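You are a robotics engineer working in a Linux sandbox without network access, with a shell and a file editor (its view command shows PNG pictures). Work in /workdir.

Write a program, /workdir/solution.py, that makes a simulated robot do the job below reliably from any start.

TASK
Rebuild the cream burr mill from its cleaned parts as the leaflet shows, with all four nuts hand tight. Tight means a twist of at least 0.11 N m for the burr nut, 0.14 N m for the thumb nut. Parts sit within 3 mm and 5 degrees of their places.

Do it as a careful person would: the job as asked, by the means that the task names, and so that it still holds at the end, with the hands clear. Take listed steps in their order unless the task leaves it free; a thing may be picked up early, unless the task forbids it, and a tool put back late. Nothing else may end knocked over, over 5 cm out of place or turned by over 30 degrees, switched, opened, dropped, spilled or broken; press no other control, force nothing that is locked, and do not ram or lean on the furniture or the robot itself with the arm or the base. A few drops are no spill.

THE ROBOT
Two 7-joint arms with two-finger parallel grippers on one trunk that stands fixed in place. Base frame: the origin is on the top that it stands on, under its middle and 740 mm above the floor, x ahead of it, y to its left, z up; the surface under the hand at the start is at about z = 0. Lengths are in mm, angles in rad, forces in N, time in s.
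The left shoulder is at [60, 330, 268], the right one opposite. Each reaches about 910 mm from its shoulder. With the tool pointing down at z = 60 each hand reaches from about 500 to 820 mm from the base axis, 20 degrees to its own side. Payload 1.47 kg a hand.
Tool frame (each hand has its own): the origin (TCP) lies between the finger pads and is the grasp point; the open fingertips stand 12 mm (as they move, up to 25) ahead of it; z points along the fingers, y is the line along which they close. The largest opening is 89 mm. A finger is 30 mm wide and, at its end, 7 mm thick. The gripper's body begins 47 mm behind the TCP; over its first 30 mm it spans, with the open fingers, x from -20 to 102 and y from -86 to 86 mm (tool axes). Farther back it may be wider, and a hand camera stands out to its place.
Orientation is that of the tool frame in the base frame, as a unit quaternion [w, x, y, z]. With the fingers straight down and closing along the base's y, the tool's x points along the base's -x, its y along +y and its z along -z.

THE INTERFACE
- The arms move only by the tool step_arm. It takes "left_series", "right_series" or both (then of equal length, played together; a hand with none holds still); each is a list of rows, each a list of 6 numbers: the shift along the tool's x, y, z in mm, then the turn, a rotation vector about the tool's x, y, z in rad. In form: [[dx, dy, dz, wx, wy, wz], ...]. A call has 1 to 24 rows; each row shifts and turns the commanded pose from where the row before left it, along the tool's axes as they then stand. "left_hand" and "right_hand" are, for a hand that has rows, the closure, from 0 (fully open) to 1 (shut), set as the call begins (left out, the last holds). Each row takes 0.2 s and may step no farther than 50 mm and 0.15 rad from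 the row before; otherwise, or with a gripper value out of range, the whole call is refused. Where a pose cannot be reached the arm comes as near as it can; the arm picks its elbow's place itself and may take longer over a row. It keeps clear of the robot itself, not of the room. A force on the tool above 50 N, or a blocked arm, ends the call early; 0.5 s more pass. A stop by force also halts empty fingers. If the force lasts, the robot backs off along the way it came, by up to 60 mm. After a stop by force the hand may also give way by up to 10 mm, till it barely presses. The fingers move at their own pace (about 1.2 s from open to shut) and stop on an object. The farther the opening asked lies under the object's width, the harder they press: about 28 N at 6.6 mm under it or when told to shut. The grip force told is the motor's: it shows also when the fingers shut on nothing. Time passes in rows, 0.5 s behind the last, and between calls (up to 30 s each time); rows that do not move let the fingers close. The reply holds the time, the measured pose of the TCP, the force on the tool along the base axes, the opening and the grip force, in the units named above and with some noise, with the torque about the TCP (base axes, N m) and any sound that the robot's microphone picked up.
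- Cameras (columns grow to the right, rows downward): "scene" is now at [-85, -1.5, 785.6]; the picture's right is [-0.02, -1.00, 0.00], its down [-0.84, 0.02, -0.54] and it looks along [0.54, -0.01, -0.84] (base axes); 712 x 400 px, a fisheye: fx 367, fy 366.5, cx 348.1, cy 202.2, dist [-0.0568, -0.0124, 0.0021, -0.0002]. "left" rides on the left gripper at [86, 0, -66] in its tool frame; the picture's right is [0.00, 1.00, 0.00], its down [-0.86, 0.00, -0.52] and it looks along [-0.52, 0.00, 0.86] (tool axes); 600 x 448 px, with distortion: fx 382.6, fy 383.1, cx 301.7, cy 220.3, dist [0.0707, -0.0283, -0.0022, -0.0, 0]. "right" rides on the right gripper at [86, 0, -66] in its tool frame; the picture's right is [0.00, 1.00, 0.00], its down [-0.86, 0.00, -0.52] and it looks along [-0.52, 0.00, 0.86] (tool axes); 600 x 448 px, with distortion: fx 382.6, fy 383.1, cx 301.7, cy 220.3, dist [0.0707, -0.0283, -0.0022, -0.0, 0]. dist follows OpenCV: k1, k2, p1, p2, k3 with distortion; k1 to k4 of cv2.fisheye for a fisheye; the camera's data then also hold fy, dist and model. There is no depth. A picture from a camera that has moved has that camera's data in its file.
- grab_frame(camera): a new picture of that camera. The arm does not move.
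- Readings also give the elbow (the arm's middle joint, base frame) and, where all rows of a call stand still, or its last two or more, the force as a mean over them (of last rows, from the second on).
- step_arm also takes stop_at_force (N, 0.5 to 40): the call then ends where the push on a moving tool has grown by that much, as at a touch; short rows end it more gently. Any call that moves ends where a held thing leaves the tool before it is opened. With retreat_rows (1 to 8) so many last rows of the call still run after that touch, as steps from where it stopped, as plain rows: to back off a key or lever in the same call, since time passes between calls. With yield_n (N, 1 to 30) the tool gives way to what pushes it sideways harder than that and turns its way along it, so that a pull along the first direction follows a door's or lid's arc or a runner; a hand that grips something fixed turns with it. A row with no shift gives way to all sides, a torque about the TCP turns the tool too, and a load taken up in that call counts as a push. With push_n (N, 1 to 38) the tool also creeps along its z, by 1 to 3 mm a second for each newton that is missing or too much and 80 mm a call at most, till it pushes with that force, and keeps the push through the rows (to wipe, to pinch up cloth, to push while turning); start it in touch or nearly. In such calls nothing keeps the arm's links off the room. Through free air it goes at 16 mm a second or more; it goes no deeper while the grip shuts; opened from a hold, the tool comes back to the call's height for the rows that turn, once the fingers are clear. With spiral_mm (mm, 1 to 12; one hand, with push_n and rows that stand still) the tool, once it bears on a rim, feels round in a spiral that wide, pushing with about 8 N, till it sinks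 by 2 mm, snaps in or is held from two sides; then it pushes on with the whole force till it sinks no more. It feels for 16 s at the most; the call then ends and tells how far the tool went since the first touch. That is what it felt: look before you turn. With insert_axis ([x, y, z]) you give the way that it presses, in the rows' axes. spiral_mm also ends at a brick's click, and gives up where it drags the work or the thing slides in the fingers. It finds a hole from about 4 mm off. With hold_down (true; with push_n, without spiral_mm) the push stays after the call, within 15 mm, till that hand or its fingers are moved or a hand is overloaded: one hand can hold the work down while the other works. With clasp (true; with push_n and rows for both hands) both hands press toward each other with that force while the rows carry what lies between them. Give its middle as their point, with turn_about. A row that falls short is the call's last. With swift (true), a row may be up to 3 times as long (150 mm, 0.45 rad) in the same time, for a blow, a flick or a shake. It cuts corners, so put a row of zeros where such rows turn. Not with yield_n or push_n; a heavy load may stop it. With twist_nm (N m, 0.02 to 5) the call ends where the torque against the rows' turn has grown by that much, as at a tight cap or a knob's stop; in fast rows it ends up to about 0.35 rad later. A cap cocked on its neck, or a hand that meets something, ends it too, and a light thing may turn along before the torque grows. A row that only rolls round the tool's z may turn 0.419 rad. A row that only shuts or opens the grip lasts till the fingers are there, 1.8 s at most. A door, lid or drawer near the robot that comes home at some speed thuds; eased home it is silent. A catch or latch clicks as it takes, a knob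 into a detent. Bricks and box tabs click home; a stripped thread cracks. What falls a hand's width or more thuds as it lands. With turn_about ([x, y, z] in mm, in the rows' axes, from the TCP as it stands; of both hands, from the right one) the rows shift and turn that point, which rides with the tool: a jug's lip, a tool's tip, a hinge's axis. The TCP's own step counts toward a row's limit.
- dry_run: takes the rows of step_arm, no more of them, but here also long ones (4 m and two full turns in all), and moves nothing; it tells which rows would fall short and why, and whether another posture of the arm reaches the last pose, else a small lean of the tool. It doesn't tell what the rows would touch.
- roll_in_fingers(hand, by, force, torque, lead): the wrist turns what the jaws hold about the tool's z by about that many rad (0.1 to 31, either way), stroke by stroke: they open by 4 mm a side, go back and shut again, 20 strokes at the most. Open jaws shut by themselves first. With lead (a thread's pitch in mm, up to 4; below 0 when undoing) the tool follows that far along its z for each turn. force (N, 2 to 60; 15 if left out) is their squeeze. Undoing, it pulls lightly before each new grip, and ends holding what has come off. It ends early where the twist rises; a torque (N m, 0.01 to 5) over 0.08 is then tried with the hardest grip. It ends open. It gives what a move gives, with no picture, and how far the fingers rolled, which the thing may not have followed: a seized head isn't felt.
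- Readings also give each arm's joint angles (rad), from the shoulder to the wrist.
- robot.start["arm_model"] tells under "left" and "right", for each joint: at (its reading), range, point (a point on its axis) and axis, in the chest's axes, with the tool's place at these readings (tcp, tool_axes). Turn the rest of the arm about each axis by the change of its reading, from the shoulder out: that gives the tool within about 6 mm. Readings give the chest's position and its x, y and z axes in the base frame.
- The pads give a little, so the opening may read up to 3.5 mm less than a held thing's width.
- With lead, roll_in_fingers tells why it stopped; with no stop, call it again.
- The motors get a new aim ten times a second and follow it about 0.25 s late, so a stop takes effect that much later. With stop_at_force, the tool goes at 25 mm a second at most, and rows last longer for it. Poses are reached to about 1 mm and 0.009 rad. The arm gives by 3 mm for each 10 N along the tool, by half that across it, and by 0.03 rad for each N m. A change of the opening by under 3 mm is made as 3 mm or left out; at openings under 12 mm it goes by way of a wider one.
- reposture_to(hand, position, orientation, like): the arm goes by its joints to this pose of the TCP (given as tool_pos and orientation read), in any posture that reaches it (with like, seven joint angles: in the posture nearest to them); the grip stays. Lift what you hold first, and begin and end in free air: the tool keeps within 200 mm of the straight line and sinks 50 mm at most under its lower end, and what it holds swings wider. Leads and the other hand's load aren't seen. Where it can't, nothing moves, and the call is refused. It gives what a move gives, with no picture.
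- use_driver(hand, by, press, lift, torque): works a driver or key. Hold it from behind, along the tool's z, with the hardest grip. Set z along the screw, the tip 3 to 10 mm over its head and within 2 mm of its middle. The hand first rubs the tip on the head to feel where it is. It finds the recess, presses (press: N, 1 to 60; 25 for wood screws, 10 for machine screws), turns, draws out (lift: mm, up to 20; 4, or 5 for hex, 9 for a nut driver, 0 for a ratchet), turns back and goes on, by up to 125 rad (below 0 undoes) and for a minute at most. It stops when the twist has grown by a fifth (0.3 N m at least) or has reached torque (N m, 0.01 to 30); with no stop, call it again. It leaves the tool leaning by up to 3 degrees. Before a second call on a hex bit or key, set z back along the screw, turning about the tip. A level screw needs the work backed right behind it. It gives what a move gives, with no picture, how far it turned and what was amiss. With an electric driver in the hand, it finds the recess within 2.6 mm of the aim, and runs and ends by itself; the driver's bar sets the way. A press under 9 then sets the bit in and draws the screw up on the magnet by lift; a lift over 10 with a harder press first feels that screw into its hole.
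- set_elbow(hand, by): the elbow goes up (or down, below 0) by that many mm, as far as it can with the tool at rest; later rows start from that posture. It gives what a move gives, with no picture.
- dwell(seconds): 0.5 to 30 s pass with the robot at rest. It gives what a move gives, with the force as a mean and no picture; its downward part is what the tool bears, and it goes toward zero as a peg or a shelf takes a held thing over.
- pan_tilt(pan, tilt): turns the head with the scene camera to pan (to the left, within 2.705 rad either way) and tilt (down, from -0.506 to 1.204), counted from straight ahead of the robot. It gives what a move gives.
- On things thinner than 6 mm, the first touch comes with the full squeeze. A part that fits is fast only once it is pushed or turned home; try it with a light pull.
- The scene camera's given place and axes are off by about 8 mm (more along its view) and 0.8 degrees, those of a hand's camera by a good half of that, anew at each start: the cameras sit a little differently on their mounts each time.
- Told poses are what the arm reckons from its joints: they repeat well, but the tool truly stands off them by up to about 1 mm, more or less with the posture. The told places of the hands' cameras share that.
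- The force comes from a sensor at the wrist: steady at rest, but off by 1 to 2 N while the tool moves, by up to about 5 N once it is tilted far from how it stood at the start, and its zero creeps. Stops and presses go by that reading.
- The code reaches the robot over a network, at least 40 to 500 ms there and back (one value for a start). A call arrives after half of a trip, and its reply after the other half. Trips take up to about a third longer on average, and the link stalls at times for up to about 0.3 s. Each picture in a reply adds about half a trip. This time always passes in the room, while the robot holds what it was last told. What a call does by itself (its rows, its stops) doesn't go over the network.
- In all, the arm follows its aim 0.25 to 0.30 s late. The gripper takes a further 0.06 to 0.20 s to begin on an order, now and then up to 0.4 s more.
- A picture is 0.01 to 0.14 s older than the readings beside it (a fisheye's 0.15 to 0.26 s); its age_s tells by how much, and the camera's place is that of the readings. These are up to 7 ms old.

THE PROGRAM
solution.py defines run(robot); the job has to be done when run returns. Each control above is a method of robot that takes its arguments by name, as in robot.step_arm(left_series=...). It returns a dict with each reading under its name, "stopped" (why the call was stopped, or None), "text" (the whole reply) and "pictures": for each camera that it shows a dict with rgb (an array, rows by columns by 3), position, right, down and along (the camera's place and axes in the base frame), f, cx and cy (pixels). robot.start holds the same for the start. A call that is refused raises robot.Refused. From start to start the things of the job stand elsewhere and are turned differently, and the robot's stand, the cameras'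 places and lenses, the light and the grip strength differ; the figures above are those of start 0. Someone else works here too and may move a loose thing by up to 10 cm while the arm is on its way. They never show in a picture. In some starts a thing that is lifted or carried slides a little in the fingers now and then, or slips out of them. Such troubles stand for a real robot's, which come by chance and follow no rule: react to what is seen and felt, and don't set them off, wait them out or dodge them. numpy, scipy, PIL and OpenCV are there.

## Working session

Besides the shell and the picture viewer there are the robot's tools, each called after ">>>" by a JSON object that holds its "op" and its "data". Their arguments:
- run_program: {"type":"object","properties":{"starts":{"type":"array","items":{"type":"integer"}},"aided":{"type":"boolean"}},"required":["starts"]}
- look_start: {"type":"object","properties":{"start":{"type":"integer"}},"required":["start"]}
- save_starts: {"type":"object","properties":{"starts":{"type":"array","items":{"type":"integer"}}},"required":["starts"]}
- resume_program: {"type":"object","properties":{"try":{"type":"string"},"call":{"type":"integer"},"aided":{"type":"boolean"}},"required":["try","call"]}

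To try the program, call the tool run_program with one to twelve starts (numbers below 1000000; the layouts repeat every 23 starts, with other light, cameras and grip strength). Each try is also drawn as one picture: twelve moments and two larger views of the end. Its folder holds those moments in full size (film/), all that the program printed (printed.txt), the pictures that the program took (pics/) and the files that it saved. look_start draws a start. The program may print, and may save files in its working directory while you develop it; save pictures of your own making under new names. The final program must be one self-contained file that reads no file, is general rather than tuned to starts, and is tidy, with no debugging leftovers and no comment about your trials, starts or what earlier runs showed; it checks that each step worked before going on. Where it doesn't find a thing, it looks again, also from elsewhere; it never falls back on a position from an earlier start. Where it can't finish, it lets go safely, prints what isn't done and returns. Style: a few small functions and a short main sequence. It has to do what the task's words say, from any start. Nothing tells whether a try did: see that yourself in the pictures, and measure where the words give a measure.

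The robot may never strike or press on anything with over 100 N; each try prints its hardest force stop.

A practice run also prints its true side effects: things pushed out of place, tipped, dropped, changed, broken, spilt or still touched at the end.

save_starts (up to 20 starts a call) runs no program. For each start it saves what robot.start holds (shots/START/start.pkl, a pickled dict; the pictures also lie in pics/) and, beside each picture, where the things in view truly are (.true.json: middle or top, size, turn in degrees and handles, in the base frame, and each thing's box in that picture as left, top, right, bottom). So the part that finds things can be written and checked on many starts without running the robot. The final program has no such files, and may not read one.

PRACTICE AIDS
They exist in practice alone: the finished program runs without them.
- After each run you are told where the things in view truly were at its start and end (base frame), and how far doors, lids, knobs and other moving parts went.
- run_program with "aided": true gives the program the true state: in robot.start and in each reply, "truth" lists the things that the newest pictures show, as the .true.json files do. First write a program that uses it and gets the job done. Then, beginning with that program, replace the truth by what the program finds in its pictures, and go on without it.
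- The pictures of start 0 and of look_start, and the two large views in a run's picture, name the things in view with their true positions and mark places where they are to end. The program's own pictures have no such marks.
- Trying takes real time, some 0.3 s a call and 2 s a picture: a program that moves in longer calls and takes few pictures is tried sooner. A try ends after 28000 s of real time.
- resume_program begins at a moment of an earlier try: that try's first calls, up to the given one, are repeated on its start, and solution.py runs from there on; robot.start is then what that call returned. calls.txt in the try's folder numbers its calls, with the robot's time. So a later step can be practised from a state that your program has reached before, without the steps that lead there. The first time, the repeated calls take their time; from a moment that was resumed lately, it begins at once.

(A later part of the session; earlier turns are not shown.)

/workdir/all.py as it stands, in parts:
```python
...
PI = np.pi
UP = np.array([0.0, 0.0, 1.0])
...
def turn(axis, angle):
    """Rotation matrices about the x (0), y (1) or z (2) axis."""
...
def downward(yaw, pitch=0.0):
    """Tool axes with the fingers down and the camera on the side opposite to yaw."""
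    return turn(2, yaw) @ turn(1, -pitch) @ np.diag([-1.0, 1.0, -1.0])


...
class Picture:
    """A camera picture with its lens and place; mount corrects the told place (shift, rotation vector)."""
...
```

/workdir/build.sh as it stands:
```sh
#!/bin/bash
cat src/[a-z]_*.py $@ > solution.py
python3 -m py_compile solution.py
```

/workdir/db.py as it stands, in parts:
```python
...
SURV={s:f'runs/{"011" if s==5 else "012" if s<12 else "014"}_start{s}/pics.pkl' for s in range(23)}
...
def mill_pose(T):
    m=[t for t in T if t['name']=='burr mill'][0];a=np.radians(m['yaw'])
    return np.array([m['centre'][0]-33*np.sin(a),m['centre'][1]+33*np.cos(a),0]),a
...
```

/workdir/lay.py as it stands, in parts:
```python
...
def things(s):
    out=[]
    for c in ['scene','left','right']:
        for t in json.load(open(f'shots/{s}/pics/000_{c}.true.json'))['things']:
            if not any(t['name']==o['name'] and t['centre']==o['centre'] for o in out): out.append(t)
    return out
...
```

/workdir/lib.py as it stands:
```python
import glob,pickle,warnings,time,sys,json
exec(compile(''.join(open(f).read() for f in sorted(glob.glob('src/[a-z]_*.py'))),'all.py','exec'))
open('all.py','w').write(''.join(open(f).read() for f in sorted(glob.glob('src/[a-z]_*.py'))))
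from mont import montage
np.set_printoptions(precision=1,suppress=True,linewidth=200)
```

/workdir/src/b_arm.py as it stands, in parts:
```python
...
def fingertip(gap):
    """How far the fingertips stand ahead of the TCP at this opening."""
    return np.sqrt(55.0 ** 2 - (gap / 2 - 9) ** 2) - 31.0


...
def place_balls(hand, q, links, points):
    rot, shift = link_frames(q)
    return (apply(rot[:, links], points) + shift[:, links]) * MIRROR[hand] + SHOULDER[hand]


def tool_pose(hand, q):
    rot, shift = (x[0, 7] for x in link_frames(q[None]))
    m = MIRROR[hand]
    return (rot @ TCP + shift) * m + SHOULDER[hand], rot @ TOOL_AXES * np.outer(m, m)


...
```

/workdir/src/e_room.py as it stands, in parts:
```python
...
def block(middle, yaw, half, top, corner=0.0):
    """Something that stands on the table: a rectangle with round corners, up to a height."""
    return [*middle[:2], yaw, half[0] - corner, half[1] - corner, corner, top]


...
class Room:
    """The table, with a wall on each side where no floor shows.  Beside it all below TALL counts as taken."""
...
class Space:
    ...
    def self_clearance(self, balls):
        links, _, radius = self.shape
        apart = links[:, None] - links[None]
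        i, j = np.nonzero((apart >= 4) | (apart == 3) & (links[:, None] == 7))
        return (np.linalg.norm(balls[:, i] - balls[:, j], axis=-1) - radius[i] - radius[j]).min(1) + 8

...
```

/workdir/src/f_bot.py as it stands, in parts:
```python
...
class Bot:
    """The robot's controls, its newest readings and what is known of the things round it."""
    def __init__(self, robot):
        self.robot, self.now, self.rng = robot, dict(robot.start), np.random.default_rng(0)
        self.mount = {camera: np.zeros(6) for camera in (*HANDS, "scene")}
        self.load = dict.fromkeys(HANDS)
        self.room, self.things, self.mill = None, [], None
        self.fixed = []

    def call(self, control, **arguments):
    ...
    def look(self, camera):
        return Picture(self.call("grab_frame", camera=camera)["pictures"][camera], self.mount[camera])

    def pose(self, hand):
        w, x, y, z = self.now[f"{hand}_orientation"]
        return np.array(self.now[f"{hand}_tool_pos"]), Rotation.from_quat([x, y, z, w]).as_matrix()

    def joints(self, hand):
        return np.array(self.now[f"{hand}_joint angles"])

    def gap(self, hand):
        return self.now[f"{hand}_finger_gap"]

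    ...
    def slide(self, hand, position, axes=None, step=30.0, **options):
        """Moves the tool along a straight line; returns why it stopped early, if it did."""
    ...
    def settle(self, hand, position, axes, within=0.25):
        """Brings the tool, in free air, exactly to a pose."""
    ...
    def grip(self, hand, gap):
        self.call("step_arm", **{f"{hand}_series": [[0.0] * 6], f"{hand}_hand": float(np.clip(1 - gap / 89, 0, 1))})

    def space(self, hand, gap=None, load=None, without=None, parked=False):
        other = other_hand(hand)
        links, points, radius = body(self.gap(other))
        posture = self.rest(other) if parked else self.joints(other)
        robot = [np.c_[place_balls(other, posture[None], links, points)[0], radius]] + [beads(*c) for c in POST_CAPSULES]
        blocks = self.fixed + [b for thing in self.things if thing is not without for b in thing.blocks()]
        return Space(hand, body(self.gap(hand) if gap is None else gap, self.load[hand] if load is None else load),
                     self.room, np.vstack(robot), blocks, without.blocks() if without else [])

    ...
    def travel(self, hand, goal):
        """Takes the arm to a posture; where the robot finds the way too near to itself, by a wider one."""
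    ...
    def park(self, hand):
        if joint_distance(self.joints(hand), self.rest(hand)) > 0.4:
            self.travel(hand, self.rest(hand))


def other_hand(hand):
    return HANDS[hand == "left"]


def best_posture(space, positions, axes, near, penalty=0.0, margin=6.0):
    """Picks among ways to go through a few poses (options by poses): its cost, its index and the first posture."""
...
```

View /workdir/v/a.png

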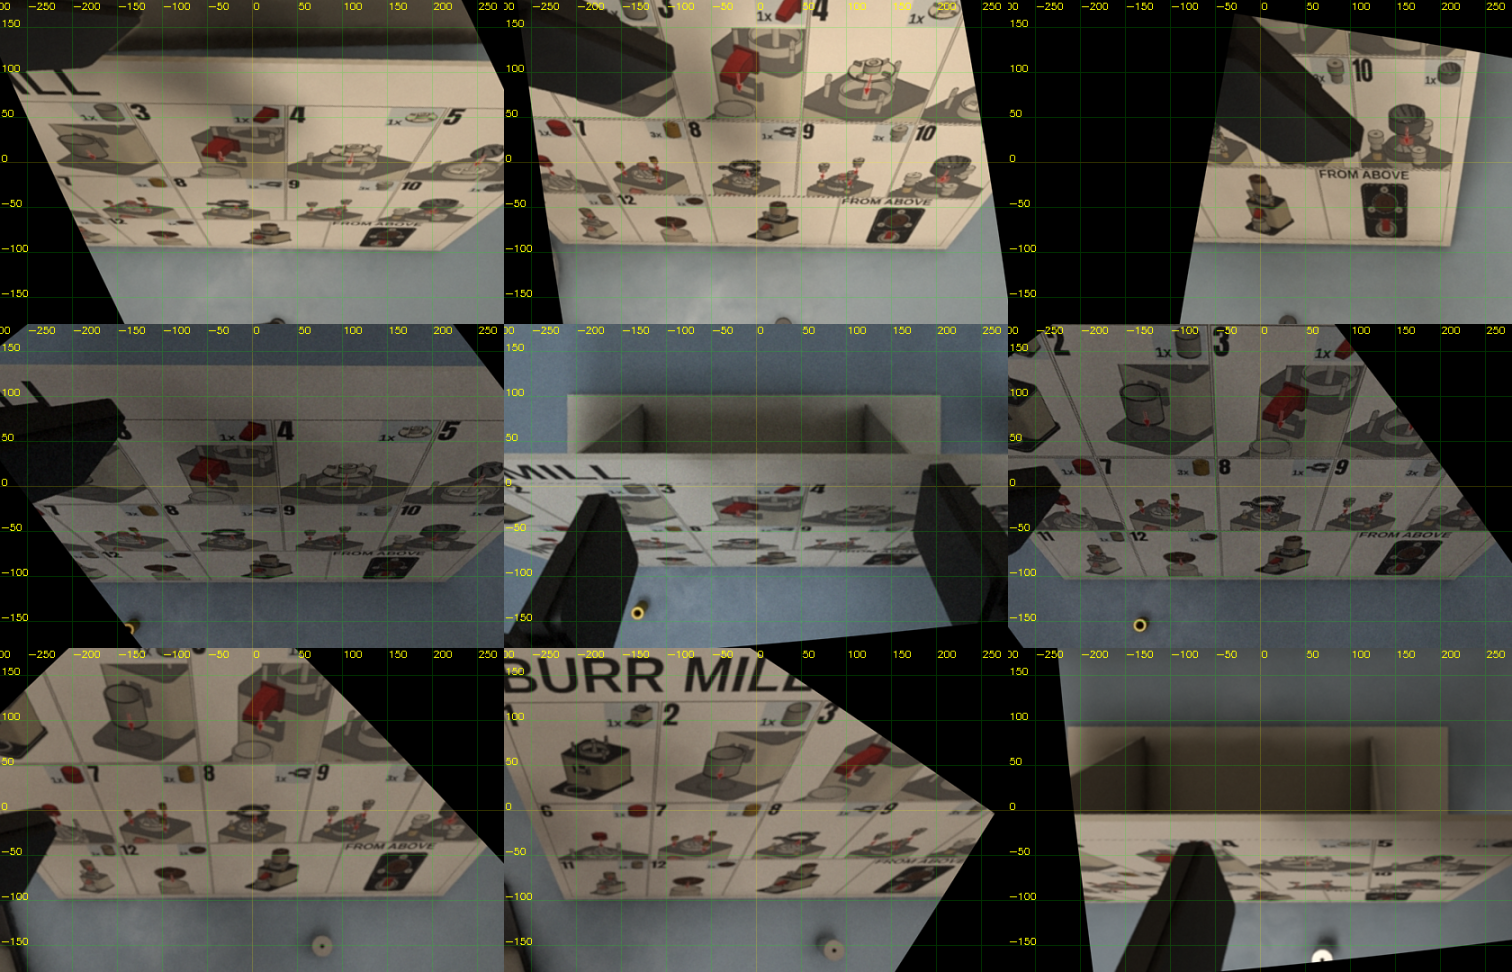

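```bash
cd /workdir && cat db.py t4.py x1.py geo.py mont.py; python3 -c "
from db import *
for t in DB[2]: print(t)
"
```

```text
import pickle,os,numpy as np
SURV={s:f'runs/{"011" if s==5 else "012" if s<12 else "014"}_start{s}/pics.pkl' for s in range(23)}
if os.path.exists('db.pkl'): DB=pickle.load(open('db.pkl','rb'))
else:
    from lay import things
    DB={}
    for s in range(23):
        T=things(s)
        for c,p,n in pickle.load(open(SURV[s],'rb')):
            for t in n.get('truth') or []:
                if not any(t['name']==o['name'] and np.abs(np.subtract(t['centre'],o['centre'])).max()<3 for o in T): T.append(t)
        DB[s]=T
    pickle.dump(DB,open('db.pkl','wb'))
def mill_pose(T):
    m=[t for t in T if t['name']=='burr mill'][0];a=np.radians(m['yaw'])
    return np.array([m['centre'][0]-33*np.sin(a),m['centre'][1]+33*np.cos(a),0]),a
if __name__=='__main__':
    for s in DB: print(s,len(DB[s]),end='; ')
    print([t for t in DB[2] if t['name']=='leaflet'])
from lib import *
class Fake:
    class Refused(Exception): pass
    def __init__(s,k):
        s.start=pickle.load(open(f'shots/{k}/start.pkl','rb'));s.n=0
    def reposture_to(s,hand,position,orientation,like):
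        s.n+=1;return {'stopped':None,hand+'_tool_pos':position,hand+'_orientation':orientation,hand+'_joint angles':like}
if __name__=='__main__':
  for k in range(12):
    bot=Bot(Fake(k));bot.room=Room([Picture(p,np.zeros(6)) for n,p,_ in pickle.load(open(f'runs/010_start{k}/pics.pkl','rb'))])
    bot.look=lambda c:None
    t=time.time()
    print(k,[bot.space(h).clearance(bot.joints(h)[None]) for h in HANDS],end=' ')
    try: print(len(photograph(bot,table_cells(bot.room))),bot.robot.n,round(time.time()-t,1))
    except Trouble as e: print(e)
import pickle,time
np.set_printoptions(precision=2,suppress=True,linewidth=200)
def run(robot):
    bot=Bot(robot);P=[];T=[]
    look=bot.look
    def lk(c):
        p=look(c);P.append((c,p.data,{k:v for k,v in bot.now.items() if k not in('pictures','text')}));return p
    bot.look=lk
    call=bot.call
    def cl(c,**a):
        try: r=call(c,**a)
        except Refusal as e: print('REF',a['hand'],np.array(a['like']));raise
        if c=='reposture_to':
            d=np.abs(bot.joints(a['hand'])-a['like']).max()
            if d>0.4: print('DQ',np.array(a['like']),bot.joints(a['hand']))
        return r
    bot.call=cl
    try:
        bot.room=Room(look_round(bot))
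        for _ in range(2): photograph(bot,table_cells(bot.room))
        for h in HANDS: bot.park(h)
        for pan in (-0.7,0.7):
            bot.call('pan_tilt',pan=pan,tilt=1.1);bot.call('dwell',seconds=0.5);bot.look('scene')
    except Trouble as e: print('TROUBLE',e)
    print(len(P))
    pickle.dump(P,open('pics.pkl','wb'))
import numpy as np,cv2,pickle
from explib import *
from scipy.optimize import least_squares
from scipy.ndimage import map_coordinates
def camRT(pic,he=None):
    R=np.array([pic['right'],pic['down'],pic['along']]).T
    U,_,V=np.linalg.svd(R);R=U@V;t=np.array(pic['position'],float)
    if he is not None: t=t+R@he[:3];R=R@Rot.from_rotvec(he[3:6]).as_matrix()
    return R,t
def proj(pic,P,he=None):
    R,t=camRT(pic,he);c=(np.asarray(P,float)-t)@R
    x,y=c[...,0]/c[...,2],c[...,1]/c[...,2];d=pic['dist']
    if pic['model']=='fisheye':
        r=np.hypot(c[...,0],c[...,1])+1e-9;th=np.arctan2(r,c[...,2]);t2=th*th
        s=th*(1+t2*(d[0]+t2*(d[1]+t2*(d[2]+t2*d[3]))))/r;x,y=c[...,0]*s,c[...,1]*s
    else:
        r2=x*x+y*y;s=1+r2*(d[0]+r2*(d[1]+r2*d[4]))
        x,y=x*s+2*d[2]*x*y+d[3]*(r2+2*x*x),y*s+d[2]*(r2+2*y*y)+2*d[3]*x*y
    return np.stack([x*pic['f']+pic['cx'],y*pic['fy']+pic['cy']],-1)
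def ray(pic,uv,he=None):
    K=np.array([[pic['f'],0,pic['cx']],[0,pic['fy'],pic['cy']],[0,0,1]]);uv=np.asarray(uv,float).reshape(-1,1,2)
    n=(cv2.fisheye.undistortPoints(uv,K,np.array(pic['dist'])) if pic['model']=='fisheye' else cv2.undistortPoints(uv,K,np.array(pic['dist']))).reshape(-1,2)
    R,t=camRT(pic,he);d=np.c_[n,np.ones(len(n))]@R.T
    return t,d/np.linalg.norm(d,axis=1,keepdims=True)
def tri(obs,he=None):
    A=np.zeros((3,3));b=np.zeros(3)
    for pic,uv in obs:
        t,d=ray(pic,uv,he);M=np.eye(3)-np.outer(d[0],d[0]);A+=M;b+=M@t
    return np.linalg.solve(A,b)
def plane(pic,o,ex,ey,nx,ny,s,he=None):
    """picture resampled on the plane o+ex*u+ey*v; s mm per px; v grows upward"""
    u=(np.arange(nx)-nx/2)*s;v=-(np.arange(ny)-ny/2)*s
    P=np.array(o,float)+u[None,:,None]*np.array(ex)+v[:,None,None]*np.array(ey)
    uv=proj(pic,P,he).astype(np.float32)
    return cv2.remap(pic['rgb'][...,::-1].copy(),uv[...,0],uv[...,1],cv2.INTER_CUBIC)
def grid(im,s,step=10,gamma=1.0):
    im=(255*(im/255.)**gamma).astype(np.uint8);ny,nx=im.shape[:2]
    o=im.copy()
    for k in range(-30,31):
        x=int(round(nx/2+k*step/s));y=int(round(ny/2-k*step/s))
        cv2.line(o,(x,0),(x,ny),(0,255,0) if k else (0,255,255),1);cv2.line(o,(0,y),(nx,y),(0,255,0) if k else (0,255,255),1)
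    im=cv2.addWeighted(im,0.8,o,0.2,0)
    for k in range(-30,31):
        x=int(round(nx/2+k*step/s));y=int(round(ny/2-k*step/s))
        cv2.putText(im,str(k*step),(x+1,10),0,0.35,(0,255,255),1);cv2.putText(im,str(k*step),(1,y-1),0,0.35,(0,255,255),1)
    return im
def circ(r,z,n=72,c=(0,0)):
    a=np.arange(n)*2*np.pi/n
    return np.c_[c[0]+r*np.cos(a),c[1]+r*np.sin(a),np.full(n,z)]
def rrect(hx,y0,y1,r,z,n=12,m=6):
    out=[];cs=[(hx-r,y1-r),(-hx+r,y1-r),(-hx+r,y0+r),(hx-r,y0+r)]
    for k in range(4):
        a=k*np.pi/2+np.linspace(0,np.pi/2,m);arc=np.array(cs[k])+r*np.c_[np.cos(a),np.sin(a)]
        nx=np.array(cs[(k+1)%4])+r*np.array([np.cos(a[-1]),np.sin(a[-1])])
        out+=[arc,arc[-1]+np.linspace(0,1,n+2)[1:-1,None]*(nx-arc[-1])]
    p=np.vstack(out);return np.c_[p,np.full(len(p),z)]
def normals(uv):
    t=np.roll(uv,-1,0)-np.roll(uv,1,0);t/=np.linalg.norm(t,axis=1,keepdims=True)+1e-9
    return np.c_[t[:,1],-t[:,0]]
def search(img,uv,n,rng,pol=0):
    s=np.arange(-rng-1,rng+1.01,0.25);p=uv[:,None]+s[None,:,None]*n[:,None]
    v=cv2.remap(img,p[...,0].astype(np.float32),p[...,1].astype(np.float32),cv2.INTER_CUBIC)
    g=(v[:,4:]-v[:,:-4]);s=s[2:-2]
    m=np.linalg.norm(g,axis=2) if pol==0 else np.maximum(0,pol*g.sum(2))/1.73
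    k=np.clip(m.argmax(1),1,m.shape[1]-2);i=np.arange(len(k))
    a,b,c=m[i,k-1],m[i,k],m[i,k+1];ok=(b>=a)&(b>=c)&(uv[:,0]>4)&(uv[:,1]>4)&(uv[:,0]<img.shape[1]-5)&(uv[:,1]<img.shape[0]-5)
    return s[k]+0.25*np.clip(0.5*(a-c)/(a-2*b+c-1e-6),-1,1),b*ok
def smooth(pic,s=0.8): return cv2.GaussianBlur(pic['rgb'].astype(np.float32),(0,0),s)
def draw(pic,curves,he=None,sc=2,gamma=0.7,crop=True,pad=15):
    im=cv2.resize(pic['rgb'][...,::-1],None,fx=sc,fy=sc,interpolation=cv2.INTER_CUBIC);im=(255*(im/255.)**gamma).astype(np.uint8)
    al=[]
    for c in curves:
        uv=(proj(pic,c,he)+0.5)*sc-0.5;al.append(uv)
        for p in uv:
            if abs(p).max()<5000: cv2.circle(im,(int(p[0]*8),int(p[1]*8)),6,(0,255,0),-1,cv2.LINE_AA,3)
    if crop:
        al=np.vstack(al);lo=np.maximum(0,al.min(0)-pad*sc).astype(int);hi=(al.max(0)+pad*sc).astype(int)
        im=im[lo[1]:hi[1],lo[0]:hi[0]]
    return np.ascontiguousarray(im)
import sys,cv2,numpy as np
def montage(files,out,cols=2,scale=1.0,label=True):
    ims=[cv2.imread(f) if isinstance(f,str) else f for f in files]
    ims=[cv2.resize(i,None,fx=scale,fy=scale,interpolation=cv2.INTER_CUBIC if scale>1 else cv2.INTER_AREA) for i in ims]
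    h=max(i.shape[0] for i in ims); w=max(i.shape[1] for i in ims)
    rows=(len(ims)+cols-1)//cols
    M=np.zeros((rows*h,cols*w,3),np.uint8)
    for k,i in enumerate(ims):
        if label and isinstance(files[k],str):
            cv2.putText(i,'/'.join(files[k].split('/')[-3:]).replace('pics/','')[-30:],(3,12),0,0.4,(0,255,255),1)
        M[k//cols*h:k//cols*h+i.shape[0],k%cols*w:k%cols*w+i.shape[1]]=i
    cv2.imwrite(out,M)
if __name__=='__main__':
    montage(sys.argv[4:],sys.argv[1],int(sys.argv[2]),float(sys.argv[3]))
{'name': 'burr mill', 'centre': [416.0, -218.0, 86.0], 'size': [124.0, 194.0, 171.0], 'yaw': -106.0, 'tilt': 0, 'foot_top_z': [0.0, 171.0], 'box': [291, 111, 355, 209]}
{'name': 'dosing cup', 'centre': [135.0, -108.0, 26.0], 'size': [54.0, 54.0, 52.0], 'yaw': -9.0, 'tilt': 0, 'foot_top_z': [0.0, 52.0], 'box': [319, 268, 345, 299]}
{'name': 'chute', 'centre': [544.0, -63.0, 17.0], 'size': [32.0, 46.0, 34.0], 'yaw': 77.0, 'tilt': 0, 'foot_top_z': [0.0, 34.0], 'box': [244, 153, 259, 171]}
{'name': 'sweeper wheel', 'centre': [317.0, -91.0, 7.0], 'size': [49.0, 49.0, 14.0], 'yaw': -90.0, 'tilt': 0, 'foot_top_z': [0.0, 14.0], 'box': [283, 217, 304, 235]}
{'name': 'cone burr', 'centre': [184.0, -222.0, 10.0], 'size': [32.0, 32.0, 20.0], 'yaw': 46.0, 'tilt': 0, 'foot_top_z': [0.0, 20.0], 'box': [361, 240, 376, 254]}
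{'name': 'burr carrier', 'centre': [354.0, -415.0, 8.0], 'size': [95.0, 88.0, 16.0], 'yaw': 48.0, 'tilt': 0, 'foot_top_z': [0.0, 16.0], 'box': [385, 147, 395, 168]}
{'name': 'spacer', 'centre': [448.0, -506.0, 8.0], 'size': [14.0, 14.0, 16.0], 'yaw': 155.0, 'tilt': 0, 'foot_top_z': [0.0, 16.0]}
{'name': 'bean tube', 'centre': [422.0, 234.0, 35.0], 'size': [58.0, 58.0, 70.0], 'yaw': -76.0, 'tilt': 0, 'foot_top_z': [0.0, 70.0], 'box': [145, 221, 176, 254]}
{'name': 'bean tube stopper', 'centre': [328.0, 176.0, 15.0], 'size': [58.0, 58.0, 30.0], 'yaw': 106.0, 'tilt': 0, 'foot_top_z': [0.0, 30.0], 'box': [181, 253, 204, 276]}
{'name': 'burr nut', 'centre': [177.0, 42.0, 9.0], 'size': [21.0, 21.0, 17.0], 'yaw': 14.0, 'tilt': 0, 'foot_top_z': [0.0, 17.0], 'box': [259, 293, 270, 303]}
{'name': 'thumb nut', 'centre': [374.0, -593.0, 13.0], 'size': [22.0, 22.0, 25.0], 'yaw': 116.0, 'tilt': 0, 'foot_top_z': [0.0, 25.0]}
{'name': 'thumb nut', 'centre': [363.0, -646.0, 13.0], 'size': [22.0, 22.0, 25.0], 'yaw': 77.0, 'tilt': 0, 'foot_top_z': [0.0, 25.0]}
{'name': 'leaflet', 'centre': [583.0, -607.0, 133.0], 'size': [420.0, 193.0, 265.0], 'yaw': -93.0, 'tilt': 0, 'foot_top_z': [0.0, 265.0], 'box': [340, 14, 484, 134]}
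{'name': 'spacer', 'centre': [175.0, -603.0, 8.0], 'size': [14.0, 14.0, 16.0], 'yaw': -117.0, 'tilt': 0, 'foot_top_z': [0.0, 16.0]}
{'name': 'thumb nut', 'centre': [180.0, -692.0, 13.0], 'size': [22.0, 22.0, 25.0], 'yaw': 106.0, 'tilt': 0, 'foot_top_z': [0.0, 25.0]}
{'name': 'ring burr', 'centre': [232.0, -391.0, 11.0], 'size': [49.0, 49.0, 22.0], 'yaw': 110.0, 'tilt': 0, 'foot_top_z': [0.0, 22.0]}
{'name': 'spacer', 'centre': [168.0, -386.0, 8.0], 'size': [14.0, 14.0, 16.0], 'yaw': -153.0, 'tilt': 0, 'foot_top_z': [0.0, 16.0]}
```

```bash
cd /workdir
python3 - <<'E'
import re
s=open('src/f_bot.py').read()
s=s.replace('''def space(self, hand, gap=None, load=None, without=None, parked=False):''','''def space(self, hand, gap=None, load=None, touching=(), parked=False):''')
s=s.replace('''        blocks = self.fixed + [b for thing in self.things if thing is not without for b in thing.blocks()]
''','''        blocks = [b for thing in self.things if thing not in touching for b in thing.blocks()]
''')
s=s.replace('''np.vstack(robot), blocks, without.blocks() if without else [])''','''np.vstack(robot), blocks, [b for thing in touching for b in thing.blocks()])''')
s=s.replace('''        self.fixed = []
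''','')
open('src/f_bot.py','w').write(s)
E
cat > mech.py <<'E'
# ---- experiment helpers
import pickle,time
np.set_printoptions(precision=2,suppress=True,linewidth=200)
RAD={'dosing cup':27,'chute':28,'sweeper wheel':24.5,'cone burr':16,'burr nut':10.5,'spacer':7,'burr carrier':53,'thumb nut':11,'ring burr':24.3,'bean tube':29,'bean tube stopper':29}
class T0:
    def __init__(s,t):
        s.name=t['name'];s.place=np.array([*t['centre'][:2],0.]);s.yaw=np.radians(t['yaw']);s.h=t['size'][2]
    def at(s,p): return s.place+turn(2,s.yaw)@np.array(p,float)
    def blocks(s):
        if s.name=='burr mill': return [block(s.at((0,-33,0)),s.yaw,(62,97),13,16),block(s.at((0,-3,0)),s.yaw,(56,61),125,14),block(s.place,0,(47,47),171,47)]
        if s.name=='leaflet': return [block(s.at((0,(y+97)/2,0)),s.yaw,(210,(97-y)/2),min(265,2*(y+96+22))) for y in range(-96,30,22)]
        r=RAD[s.name];return [block(s.place,0,(r,r),s.place[2]+s.h,r)]
class X:
    def __init__(s,robot,things,mill,room):
        s.bot=bot=Bot(robot);s.P=[];s.log=open('log.txt','w')
        call=bot.call
        def cl(c,**a):
            r=call(c,**a)
            s.log.write(f"== {c} { {k:(v if not k.endswith('series') else (len(v),np.round(v[0],3).tolist())) for k,v in a.items() if k not in ('like','orientation')} }\n{r['text']}\n");s.log.flush()
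            return r
        bot.call=cl
        bot.room=Room.__new__(Room);bot.room.__dict__.update({k:np.array(v) for k,v in room.items()});bot.room.unknown=60
        bot.things=[T0(t) for t in things];s.mill=[t for t in bot.things if t.name=='burr mill'][0]
        s.mill.place=np.array([mill[0],mill[1],0]);s.mill.yaw=np.radians(mill[2]);s.on=[s.mill];s.hand='right'
    def snap(s,tag,cam=None):
        cam=cam or s.hand;p=s.bot.look(cam);s.P.append((tag,cam,p.data,{k:v for k,v in s.bot.now.items() if k not in('pictures','text')}));return p
    def save(s): pickle.dump(s.P,open('pics.pkl','wb'))
    def find(s,name,k=0): return [t for t in s.bot.things if t.name==name and t not in s.on][k]
    def st(s,tag):
        b=s.bot;h=s.hand;p,_=b.pose(h);l=(p-s.mill.place)@turn(2,s.mill.yaw)
        print(f"  {tag}: tcp",l,'F',np.array(b.now[h+'_ft_force']),'gap',b.gap(h),b.now[h+'_gripper_force'],b.now.get('stopped') or '')
    def truth(s,name):
        s.snap('truth '+name)
        for t in s.bot.now.get('truth') or []:
            if t['name'] in (name,'burr mill'):
                l=(np.array(t['centre'])-s.mill.place)@turn(2,s.mill.yaw)
                if np.hypot(*l[:2])<130: print('  T',t['name'],l[:2],t['foot_top_z'],t['yaw'],t['tilt'])
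    def pick(s,t,width,tips,yaws=None,off=0.,shift=(0,0,0),opening=None,squeeze=9):
        b=s.bot;h=s.hand;yaws=np.arange(24)*PI/12 if yaws is None else np.array(yaws)
        opening=opening or min(89,width+24)
        b.park(other_hand(h));b.grip(h,opening)
        ax=downward(yaws);c=t.at(shift);g=c+UP*(tips+fingertip(width))-off*ax[:,:,0]
        pos=np.stack([g+UP*90,g],1)
        cost,k,q=best_posture(b.space(h,touching=[t]),pos,ax[:,None],b.joints(h))
        b.travel(h,q);b.settle(h,pos[k,0],ax[k]);s.snap('above '+t.name)
        b.slide(h,g[k]+UP*20,ax[k],stop_at_force=8);b.settle(h,g[k]+UP*20,ax[k])
        r=b.slide(h,g[k],ax[k],step=3,stop_at_force=5)
        b.grip(h,width-squeeze);s.st('grip')
        s.foot=b.pose(h)[0][2]-t.place[2];s.off=off;s.width=width;s.held=t
        b.things.remove(t);b.slide(h,pos[k,0],ax[k]);s.snap('held '+t.name);s.st('lifted')
        b.load[h]=np.array([[off,0,s.foot-t.h/2,np.hypot(RAD[t.name],t.h/2)]])
    def hover(s,seat,yaws,high):
        b=s.bot;h=s.hand;ax=downward(np.array(yaws)+s.mill.yaw)
        g=s.mill.at(seat)+UP*s.foot-s.off*ax[:,:,0]
        pos=np.stack([g+UP*(high-seat[2]),g],1)
        cost,k,q=best_posture(b.space(h,touching=s.on),pos,ax[:,None],b.joints(h))
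        b.travel(h,q);b.settle(h,pos[k,0],ax[k]);s.snap('over '+s.held.name)
        s.g,s.ax,s.seat,s.top=g[k],ax[k],np.array(seat,float),pos[k,0]
    def z(s): return s.bot.pose(s.hand)[0][2]-s.foot
    def down(s,z,step=2,f=4):
        r=s.bot.slide(s.hand,s.g+UP*(z-s.seat[2]),s.ax,step=step,stop_at_force=f);s.st(f'down foot={s.z():.1f}');return r
    def push(s,n=8,rows=6,**o):
        r=s.bot.call('step_arm',**{s.hand+'_series':[[0.]*6]*rows},push_n=n,**o);s.st(f'push{o} foot={s.z():.1f}');return r
    def release(s,extra=8):
        b=s.bot;h=s.hand;b.grip(h,s.width+extra);s.st('open');s.snap('open '+s.held.name)
        b.load[h]=None;p,ax=b.pose(h);b.slide(h,p+UP*15,ax,step=3,stop_at_force=6);b.slide(h,s.top,s.ax)
        t=s.held;t.place=s.mill.at(s.seat);b.things.append(t);s.on.append(t);b.grip(h,89);s.truth(t.name)
E
cat > mkx.py <<'E'
# usage: mkx.py start exp.py  -> builds solution with embedded truth
import sys,subprocess
from lib import *
from db import *
s=int(sys.argv[1])
room=Room([Picture(p,np.zeros(6)) for c,p,n in pickle.load(open(SURV[s],'rb'))[:5]])
rd={k:np.array(v).tolist() for k,v in room.__dict__.items()}
pl,yw=mill_pose(DB[s]);mill=(446.7,-225.8,-105.8) if s==2 else (float(pl[0]),float(pl[1]),float(np.degrees(yw)))
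open('/tmp/data.py','w').write(f"THINGS={[{k:t[k] for k in ('name','centre','size','yaw')} for t in DB[s]]}\nROOM={rd}\nMILL={mill}\n")
subprocess.run(['./build.sh','/tmp/data.py','mech.py',sys.argv[2]])
E
cat > y1.py <<'E'
ALL=np.arange(24)*PI/12
def run(robot):
    x=X(robot,THINGS,MILL,ROOM);b=x.bot
    try:
        print('CUP');x.pick(x.find('dosing cup'),54,38)
        x.hover((0,-93.5,12.6),[PI/2],150);x.down(25,step=5,f=5);x.down(10);x.release()
        print('SWEEPER');x.pick(x.find('sweeper wheel'),18,8.5,opening=36)
        x.hover((0,0,124.6),ALL,200);x.down(175,step=5,f=5);r=x.down(160,step=1)
        if r: print(x.push(8,spiral_mm=4)['text'])
        x.down(121);x.release(6)
        print('CONE');x.pick(x.find('cone burr'),31,2.5)
        x.hover((0,0,138.6),ALL,200);x.down(175,step=5,f=5);r=x.down(160,step=1)
        if r: print(x.push(8,spiral_mm=4)['text'])
        x.down(135);x.release(6)
        print('NUT');x.pick(x.find('burr nut'),20.7,6)
        x.hover((0,0,158.6),ALL,200);x.down(175,step=5,f=5);r=x.down(160,step=1)
        x.snap('nut on');x.truth('burr nut')
    except Trouble as e: print('TROUBLE',e)
    x.save()
E
python3 mkx.py 2 y1.py
```

```text
(no output)
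```

>>> {"op": "run_program", "data": {"starts": [2], "aided": true}}

```text
start 2: the program ran to its end; ended at 132 s after 83 calls; force stops 0; side effects: bg cone is still touched; picture: runs/015_start2/film.png
truly, at the start (base frame, mm): burr mill middle [416.0, -218.0, 86.0], turned -106.0 degrees; dosing cup middle [135.0, -108.0, 26.0], turned -9.0 degrees; chute middle [544.0, -63.0, 17.0], turned 77.0 degrees; sweeper wheel middle [317.0, -91.0, 7.0], turned -90.0 degrees; cone burr middle [184.0, -222.0, 10.0], turned 46.0 degrees; burr carrier middle [354.0, -415.0, 8.0], turned 48.0 degrees; spacer middle [448.0, -506.0, 8.0], turned 155.0 degrees; bean tube middle [422.0, 234.0, 35.0], turned -76.0 degrees; bean tube stopper middle [328.0, 176.0, 15.0], turned 106.0 degrees; burr nut middle [177.0, 42.0, 9.0], turned 14.0 degrees; thumb nut middle [374.0, -593.0, 13.0], turned 116.0 degrees; thumb nut middle [363.0, -646.0, 13.0], turned 77.0 degrees; leaflet middle [583.0, -607.0, 133.0], turned -93.0 degrees
truly, at the end (base frame, mm): burr mill middle [416.0, -218.0, 86.0], turned -106.0 degrees; dosing cup middle [357.0, -202.0, 40.0], turned -135.0 degrees; chute middle [544.0, -63.0, 17.0], turned 77.0 degrees; sweeper wheel middle [448.0, -227.0, 132.0], turned -121.0 degrees; cone burr middle [387.0, -123.0, 172.0], turned 66.0 degrees; burr carrier middle [354.0, -415.0, 8.0], turned 48.0 degrees; ring burr middle [232.0, -391.0, 11.0], turned 110.0 degrees; bean tube middle [422.0, 234.0, 35.0], turned -76.0 degrees; bean tube stopper middle [328.0, 176.0, 15.0], turned 106.0 degrees; burr nut middle [177.0, 42.0, 9.0], turned 14.0 degrees; thumb nut middle [374.0, -593.0, 13.0], turned 116.0 degrees; thumb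 nut middle [363.0, -646.0, 13.0], turned 77.0 degrees
 61.9 0.0 
  T burr mill [  0.85 -31.66] [0.0, 171.0] -106.0 0
  T dosing cup [  1.52 -92.79] [14.0, 66.0] -135.0 0
SWEEPER
  grip: tcp [ -94.71 -161.49   33.1 ] F [ 0.1 -0.1  0.1] gap 17.3 23.8 
  lifted: tcp [ -94.35 -162.01  123.7 ] F [0.  0.1 0. ] gap 17.3 23.8 
  down foot=174.6: tcp [ -0.21  -0.37 207.7 ] F [ 0.  -0.2  0. ] gap 17.3 24.0 
  down foot=169.5: tcp [  0.01   0.32 202.6 ] F [-0.2 -0.7  0.3] gap 17.3 23.9 stopped in row 9 (right hand): the force on the tool changed by as much as was asked; the commanded pose now lies on the row's line, as far along as the tool got
  push{'spiral_mm': 4} foot=124.6: tcp [  1.24   0.77 157.7 ] F [-0.2 -0.2  0.7] gap 17.3 23.9 stopped in row 6 (right hand): it sank and bears again, or is held from two sides; the commanded pose is now the measured one
clock: 91.4
left_tool_pos: [136.2, 193.3, 1115.4]
left_orientation: [0.502, 0.127, -0.075, 0.852]
left_ft_force: [0.2, -0.1, 0.0]
left_mean force: [0.28, -0.03, -0.07]
left_ft_torque: [-0.01, -0.01, 0.01]
left_finger_gap: 88.7
left_gripper_force: 0.1
left_joint angles: [1.044, -0.297, 0.0, 1.1, -0.014, -0.506, 0.031]
left_elbow: [41.9, 360.9, 563.9]
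right_tool_pos: [447.1, -227.2, 157.7]
right_orientation: [0.0, 0.614, 0.789, 0.006]
right_ft_force: [-0.2, -0.2, 0.7]
right_mean force: [-0.43, -0.72, 2.68]
right_ft_torque: [0.01, 0.0, 0.01]
right_finger_gap: 17.3
right_gripper_force: 23.9
right_joint angles: [0.318, -0.141, -0.059, 2.414, -0.002, 0.862, -1.56]
right_elbow: [71.0, -330.1, 566.1]
right joints allow a turn about the tool's z of: [4.712, -1.571]
the right tool went since the first touch: [-0.5, -1.0, -44.6]
chest position: [-0.0, -0.0, 268.1]
chest axes: [[1.0, 0.0, 0.0], [0.0, 1.0, 0.0], [0.0, 0.0, 1.0]]
head pan, tilt: [-0.471, 1.031]
stopped in row 6 (right hand): it sank and bears again, or is held from two sides; the commanded pose is now the measured one
  down foot=124.6: tcp [  1.06   1.03 157.7 ] F [-0.3 -0.2  0.4] gap 17.3 23.9 stopped in row 2 (right hand): the force on the tool changed by as much as was asked; the commanded pose now lies on the row's line, as far along as the tool got
  open: tcp [  0.96   1.   157.7 ] F [ 0.1  0.1 -0.3] gap 23.5 0.0 
  T burr mill [  0.85 -31.66] [0.0, 171.0] -106.0 0
  T sweeper wheel [0.8  1.58] [125.0, 139.0] -121.0 0
CONE
  grip: tcp [  68.17 -253.41   25.7 ] F [-0.2 -0.2  0. ] gap 32.0 25.6 
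  lifted: tcp [  68.06 -253.75  117.3 ] F [-0.1  0.  -1.1] gap 32.0 25.5 
TROUBLE the robot takes no way there
```

```bash
cd /workdir && cat runs/015_start2/printed.txt | head -12; tail -22 runs/015_start2/calls.txt | cut -c1-260; grep -A9 "== reposture" runs/015_start2/log.txt | tail -5; grep "right_joint ang" runs/015_start2/log.txt | tail -8
```

```text
CUP
  grip: tcp [ -29.35 -332.97   58.8 ] F [0.  0.2 0. ] gap 54.1 22.7 
  lifted: tcp [ -26.86 -331.85  149.  ] F [-0.2 -0.2 -0.7] gap 54.1 23.0 
  down foot=25.8: tcp [  0.56 -93.79  84.6 ] F [-0.2 -0.2 -0.8] gap 54.1 23.0 
  down foot=17.8: tcp [  0.48 -93.5   76.6 ] F [-0.2 -1.1 -0.1] gap 54.1 23.1 stopped in row 6 (right hand): the force on the tool changed by as much as was asked; the commanded pose now lies on the row's line, as far along as the tool got
  open: tcp [  0.35 -93.43  76.6 ] F [-0.2 -0.3 -0.1] gap 61.9 0.0 
  T burr mill [  0.85 -31.66] [0.0, 171.0] -106.0 0
  T dosing cup [  1.52 -92.79] [14.0, 66.0] -135.0 0
SWEEPER
  grip: tcp [ -94.71 -161.49   33.1 ] F [ 0.1 -0.1  0.1] gap 17.3 23.8 
  lifted: tcp [ -94.35 -162.01  123.7 ] F [0.  0.1 0. ] gap 17.3 23.8 
  down foot=174.6: tcp [ -0.21  -0.37 207.7 ] F [ 0.  -0.2  0. ] gap 17.3 24.0 
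59 100.5 s step_arm
60 100.8 s grab_frame
61 102.6 s step_arm
62 104.7 s reposture_to
63 106.5 s reposture_to
64 108.3 s reposture_to
65 110.2 s reposture_to
66 111.2 s step_arm
67 112.3 s step_arm
68 113.4 s step_arm
69 114.5 s step_arm
70 114.8 s grab_frame
71 118.6 s step_arm
72 119.7 s step_arm
73 120.8 s step_arm
74 121.8 s step_arm
75 122.9 s step_arm
76 125.2 s step_arm
77 127.0 s step_arm
78 128.7 s step_arm
79 129.0 s grab_frame
80 131.2 s reposture_to
left_ft_torque: [0.0, 0.0, 0.01]
left_finger_gap: 88.7
left_gripper_force: 0.0
left_joint angles: [1.045, -0.297, 0.0, 1.1, -0.014, -0.506, 0.031]
left_elbow: [41.9, 360.9, 563.9]
right_joint angles: [1.958, -0.283, -1.025, 2.829, 2.639, -0.52, -1.475]
right_joint angles: [1.93, -0.3, -0.995, 2.845, 2.621, -0.518, -1.464]
right_joint angles: [1.96, -0.284, -1.019, 2.831, 2.639, -0.52, -1.477]
right_joint angles: [1.962, -0.284, -1.023, 2.831, 2.639, -0.52, -1.478]
right_joint angles: [2.119, -0.192, -1.213, 2.838, 2.676, -0.407, -1.538]
right_joint angles: [2.119, -0.192, -1.213, 2.838, 2.676, -0.407, -1.538]
right_joint angles: [1.78, -0.562, -0.752, 2.78, 2.639, -0.86, -1.422]
right_joint angles: [1.471, -0.445, -0.585, 2.634, 2.063, -0.436, -1.391]
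```

View /workdir/runs/015_start2/film.png

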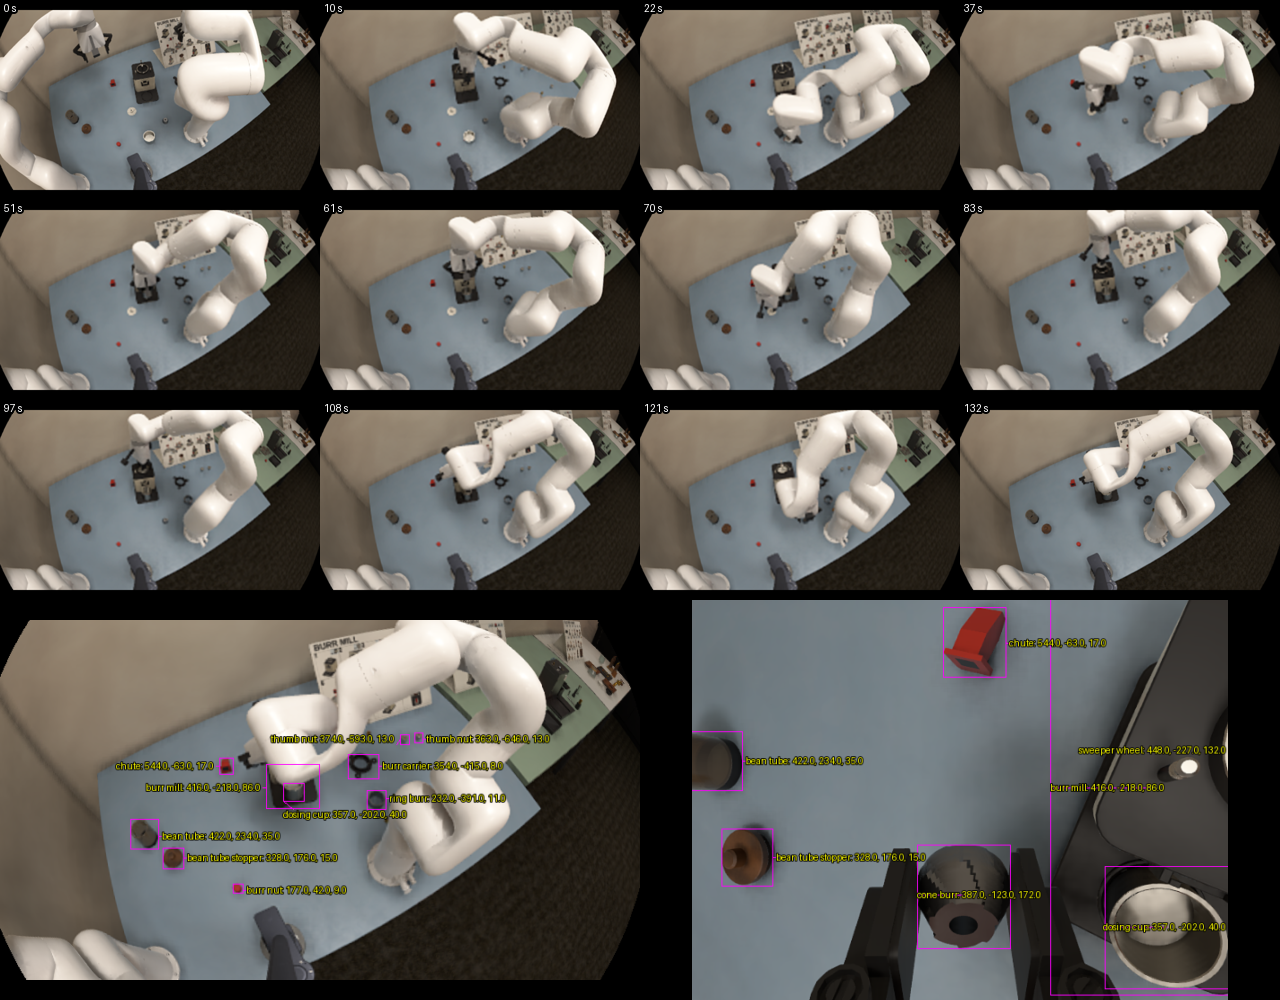

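```bash
cd /workdir && python3 - <<'E'
s=open('mech.py').read()
s=s.replace("""            r=call(c,**a)
""","""            try: r=call(c,**a)
            except Refusal as e:
                if c=='reposture_to':
                    q0=bot.joints(a['hand']);q1=np.array(a['like']);sp=bot.space(a['hand']);way=np.linspace(q0,q1,6)
                    print('REF',str(e)[-110:],q0,q1,'self',sp.self_clearance(place_balls(a['hand'],way,*sp.shape[:2])).round(),'tcp',tool_pose(a['hand'],q0)[0].round(),tool_pose(a['hand'],q1)[0].round())
                raise
""")
open('mech.py','w').write(s)
E
cat > y2.py <<'E'
ALL=np.arange(24)*PI/12
def run(robot):
    x=X(robot,THINGS,MILL,ROOM);b=x.bot
    b.call('dwell',seconds=0.5)
    t=x.find('cone burr');b.things.remove(t);x.held=t;x.foot=25.7;x.off=0;x.width=31
    b.load['right']=np.array([[0,0,15,19.]])
    for k in range(3):
        try:
            x.hover((0,0,138.6),ALL,200);print('ok');break
        except Trouble as e: print('TROUBLE',e)
E
python3 mkx.py 2 y2.py; grep -B0 -A0 "right_joint ang" runs/015_start2/log.txt | uniq | sed -n '28,60p'
```

```text
--
right_joint angles: [1.176, -0.588, 0.094, 3.044, 0.077, 0.684, 2.505]
--
right_joint angles: [1.176, -0.592, 0.084, 3.039, 0.082, 0.698, 2.492]
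--
right_joint angles: [1.175, -0.501, 0.108, 3.063, 0.086, 0.576, 2.505]
--
right_joint angles: [1.173, -0.497, 0.108, 3.061, 0.086, 0.574, 2.505]
--
right_joint angles: [1.194, -0.813, 0.058, 2.929, 0.044, 1.023, 2.519]
--
right_joint angles: [0.789, -0.649, 0.042, 2.742, 0.031, 1.047, 0.026]
--
right_joint angles: [0.431, -0.487, -0.017, 2.557, -0.007, 1.068, -2.442]
--
right_joint angles: [0.431, -0.48, -0.016, 2.552, -0.012, 1.073, -2.445]
--
right_joint angles: [0.433, -0.489, -0.021, 2.557, -0.009, 1.07, -2.45]
--
right_joint angles: [0.431, -0.48, -0.016, 2.553, -0.012, 1.073, -2.445]
--
right_joint angles: [0.431, -0.489, -0.019, 2.557, -0.009, 1.07, -2.442]
--
right_joint angles: [0.442, -0.255, -0.031, 2.738, -0.01, 0.656, -2.449]
--
right_joint angles: [0.442, -0.227, -0.033, 2.749, -0.01, 0.62, -2.449]
--
right_joint angles: [0.442, -0.199, -0.033, 2.754, -0.012, 0.588, -2.449]
--
right_joint angles: [0.442, -0.199, -0.033, 2.754, -0.012, 0.588, -2.449]
--
right_joint angles: [0.442, -0.25, -0.031, 2.74, -0.012, 0.651, -2.447]
--
```

>>> {"op": "resume_program", "data": {"try": "015_start2", "call": 80, "aided": true}}

```text
start 2: the program ran to its end; ended at 136 s after 10 calls; force stops 0; side effects: bg cone is still touched; picture: runs/016_start2/film.png
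truly, at the start (base frame, mm): burr mill middle [416.0, -218.0, 86.0], turned -106.0 degrees; dosing cup middle [135.0, -108.0, 26.0], turned -9.0 degrees; chute middle [544.0, -63.0, 17.0], turned 77.0 degrees; sweeper wheel middle [317.0, -91.0, 7.0], turned -90.0 degrees; cone burr middle [184.0, -222.0, 10.0], turned 46.0 degrees; burr carrier middle [354.0, -415.0, 8.0], turned 48.0 degrees; spacer middle [448.0, -506.0, 8.0], turned 155.0 degrees; bean tube middle [422.0, 234.0, 35.0], turned -76.0 degrees; bean tube stopper middle [328.0, 176.0, 15.0], turned 106.0 degrees; burr nut middle [177.0, 42.0, 9.0], turned 14.0 degrees; thumb nut middle [374.0, -593.0, 13.0], turned 116.0 degrees; thumb nut middle [363.0, -646.0, 13.0], turned 77.0 degrees; leaflet middle [583.0, -607.0, 133.0], turned -93.0 degrees
truly, at the end (base frame, mm): burr mill middle [416.0, -218.0, 86.0], turned -106.0 degrees; dosing cup middle [357.0, -202.0, 40.0], turned -135.0 degrees; chute middle [544.0, -63.0, 17.0], turned 77.0 degrees; sweeper wheel middle [448.0, -227.0, 132.0], turned -121.0 degrees; cone burr middle [387.0, -123.0, 172.0], turned 66.0 degrees; burr carrier middle [354.0, -415.0, 8.0], turned 48.0 degrees; ring burr middle [232.0, -391.0, 11.0], turned 110.0 degrees; bean tube middle [422.0, 234.0, 35.0], turned -76.0 degrees; bean tube stopper middle [328.0, 176.0, 15.0], turned 106.0 degrees; burr nut middle [177.0, 42.0, 9.0], turned 14.0 degrees; thumb nut middle [374.0, -593.0, 13.0], turned 116.0 degrees; thumb nut middle [363.0, -646.0, 13.0], turned 77.0 degrees
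REF reposture_to was refused: it found no way there; nothing moved [ 1.47 -0.45 -0.58  2.63  2.06 -0.44 -1.39] [ 1.07 -0.37 -0.39  2.52  1.38  0.07 -1.36] self [155. 158. 161. 166. 172. 179.] tcp [ 379. -129.  184.] [474. -60. 291.]
REF reposture_to was refused: it found no way there; nothing moved [ 1.47 -0.45 -0.58  2.63  2.06 -0.44 -1.39] [ 1.07 -0.37 -0.39  2.52  1.38  0.07 -1.36] self [155. 158. 161. 166. 172. 179.] tcp [ 379. -129.  184.] [474. -60. 291.]
REF reposture_to was refused: it found no way there; nothing moved [ 1.47 -0.45 -0.58  2.63  2.06 -0.44 -1.39] [ 1.07 -0.37 -0.39  2.52  1.38  0.07 -1.36] self [155. 158. 161. 166. 172. 179.] tcp [ 379. -129.  184.] [474. -60. 291.]
TROUBLE the robot takes no way there
REF reposture_to was refused: it found no way there; nothing moved [ 1.47 -0.45 -0.58  2.63  2.06 -0.44 -1.39] [ 1.07 -0.37 -0.39  2.52  1.38  0.07 -1.36] self [155. 158. 161. 166. 172. 179.] tcp [ 379. -129.  184.] [474. -60. 291.]
REF reposture_to was refused: it found no way there; nothing moved [ 1.47 -0.45 -0.58  2.63  2.06 -0.44 -1.39] [ 1.07 -0.37 -0.39  2.52  1.38  0.07 -1.36] self [155. 158. 161. 166. 172. 179.] tcp [ 379. -129.  184.] [474. -60. 291.]
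REF reposture_to was refused: it found no way there; nothing moved [ 1.47 -0.45 -0.58  2.63  2.06 -0.44 -1.39] [ 1.07 -0.37 -0.39  2.52  1.38  0.07 -1.36] self [155. 158. 161. 166. 172. 179.] tcp [ 379. -129.  184.] [474. -60. 291.]
TROUBLE the robot takes no way there
REF reposture_to was refused: it found no way there; nothing moved [ 1.47 -0.45 -0.58  2.63  2.06 -0.44 -1.39] [ 1.07 -0.37 -0.39  2.52  1.38  0.07 -1.36] self [155. 158. 161. 166. 172. 179.] tcp [ 379. -129.  184.] [474. -60. 291.]
REF reposture_to was refused: it found no way there; nothing moved [ 1.47 -0.45 -0.58  2.63  2.06 -0.44 -1.39] [ 1.07 -0.37 -0.39  2.52  1.38  0.07 -1.36] self [155. 158. 161. 166. 172. 179.] tcp [ 379. -129.  184.] [474. -60. 291.]
REF reposture_to was refused: it found no way there; nothing moved [ 1.47 -0.45 -0.58  2.63  2.06 -0.44 -1.39] [ 1.07 -0.37 -0.39  2.52  1.38  0.07 -1.36] self [155. 158. 161. 166. 172. 179.] tcp [ 379. -129.  184.] [474. -60. 291.]
TROUBLE the robot takes no way there
```

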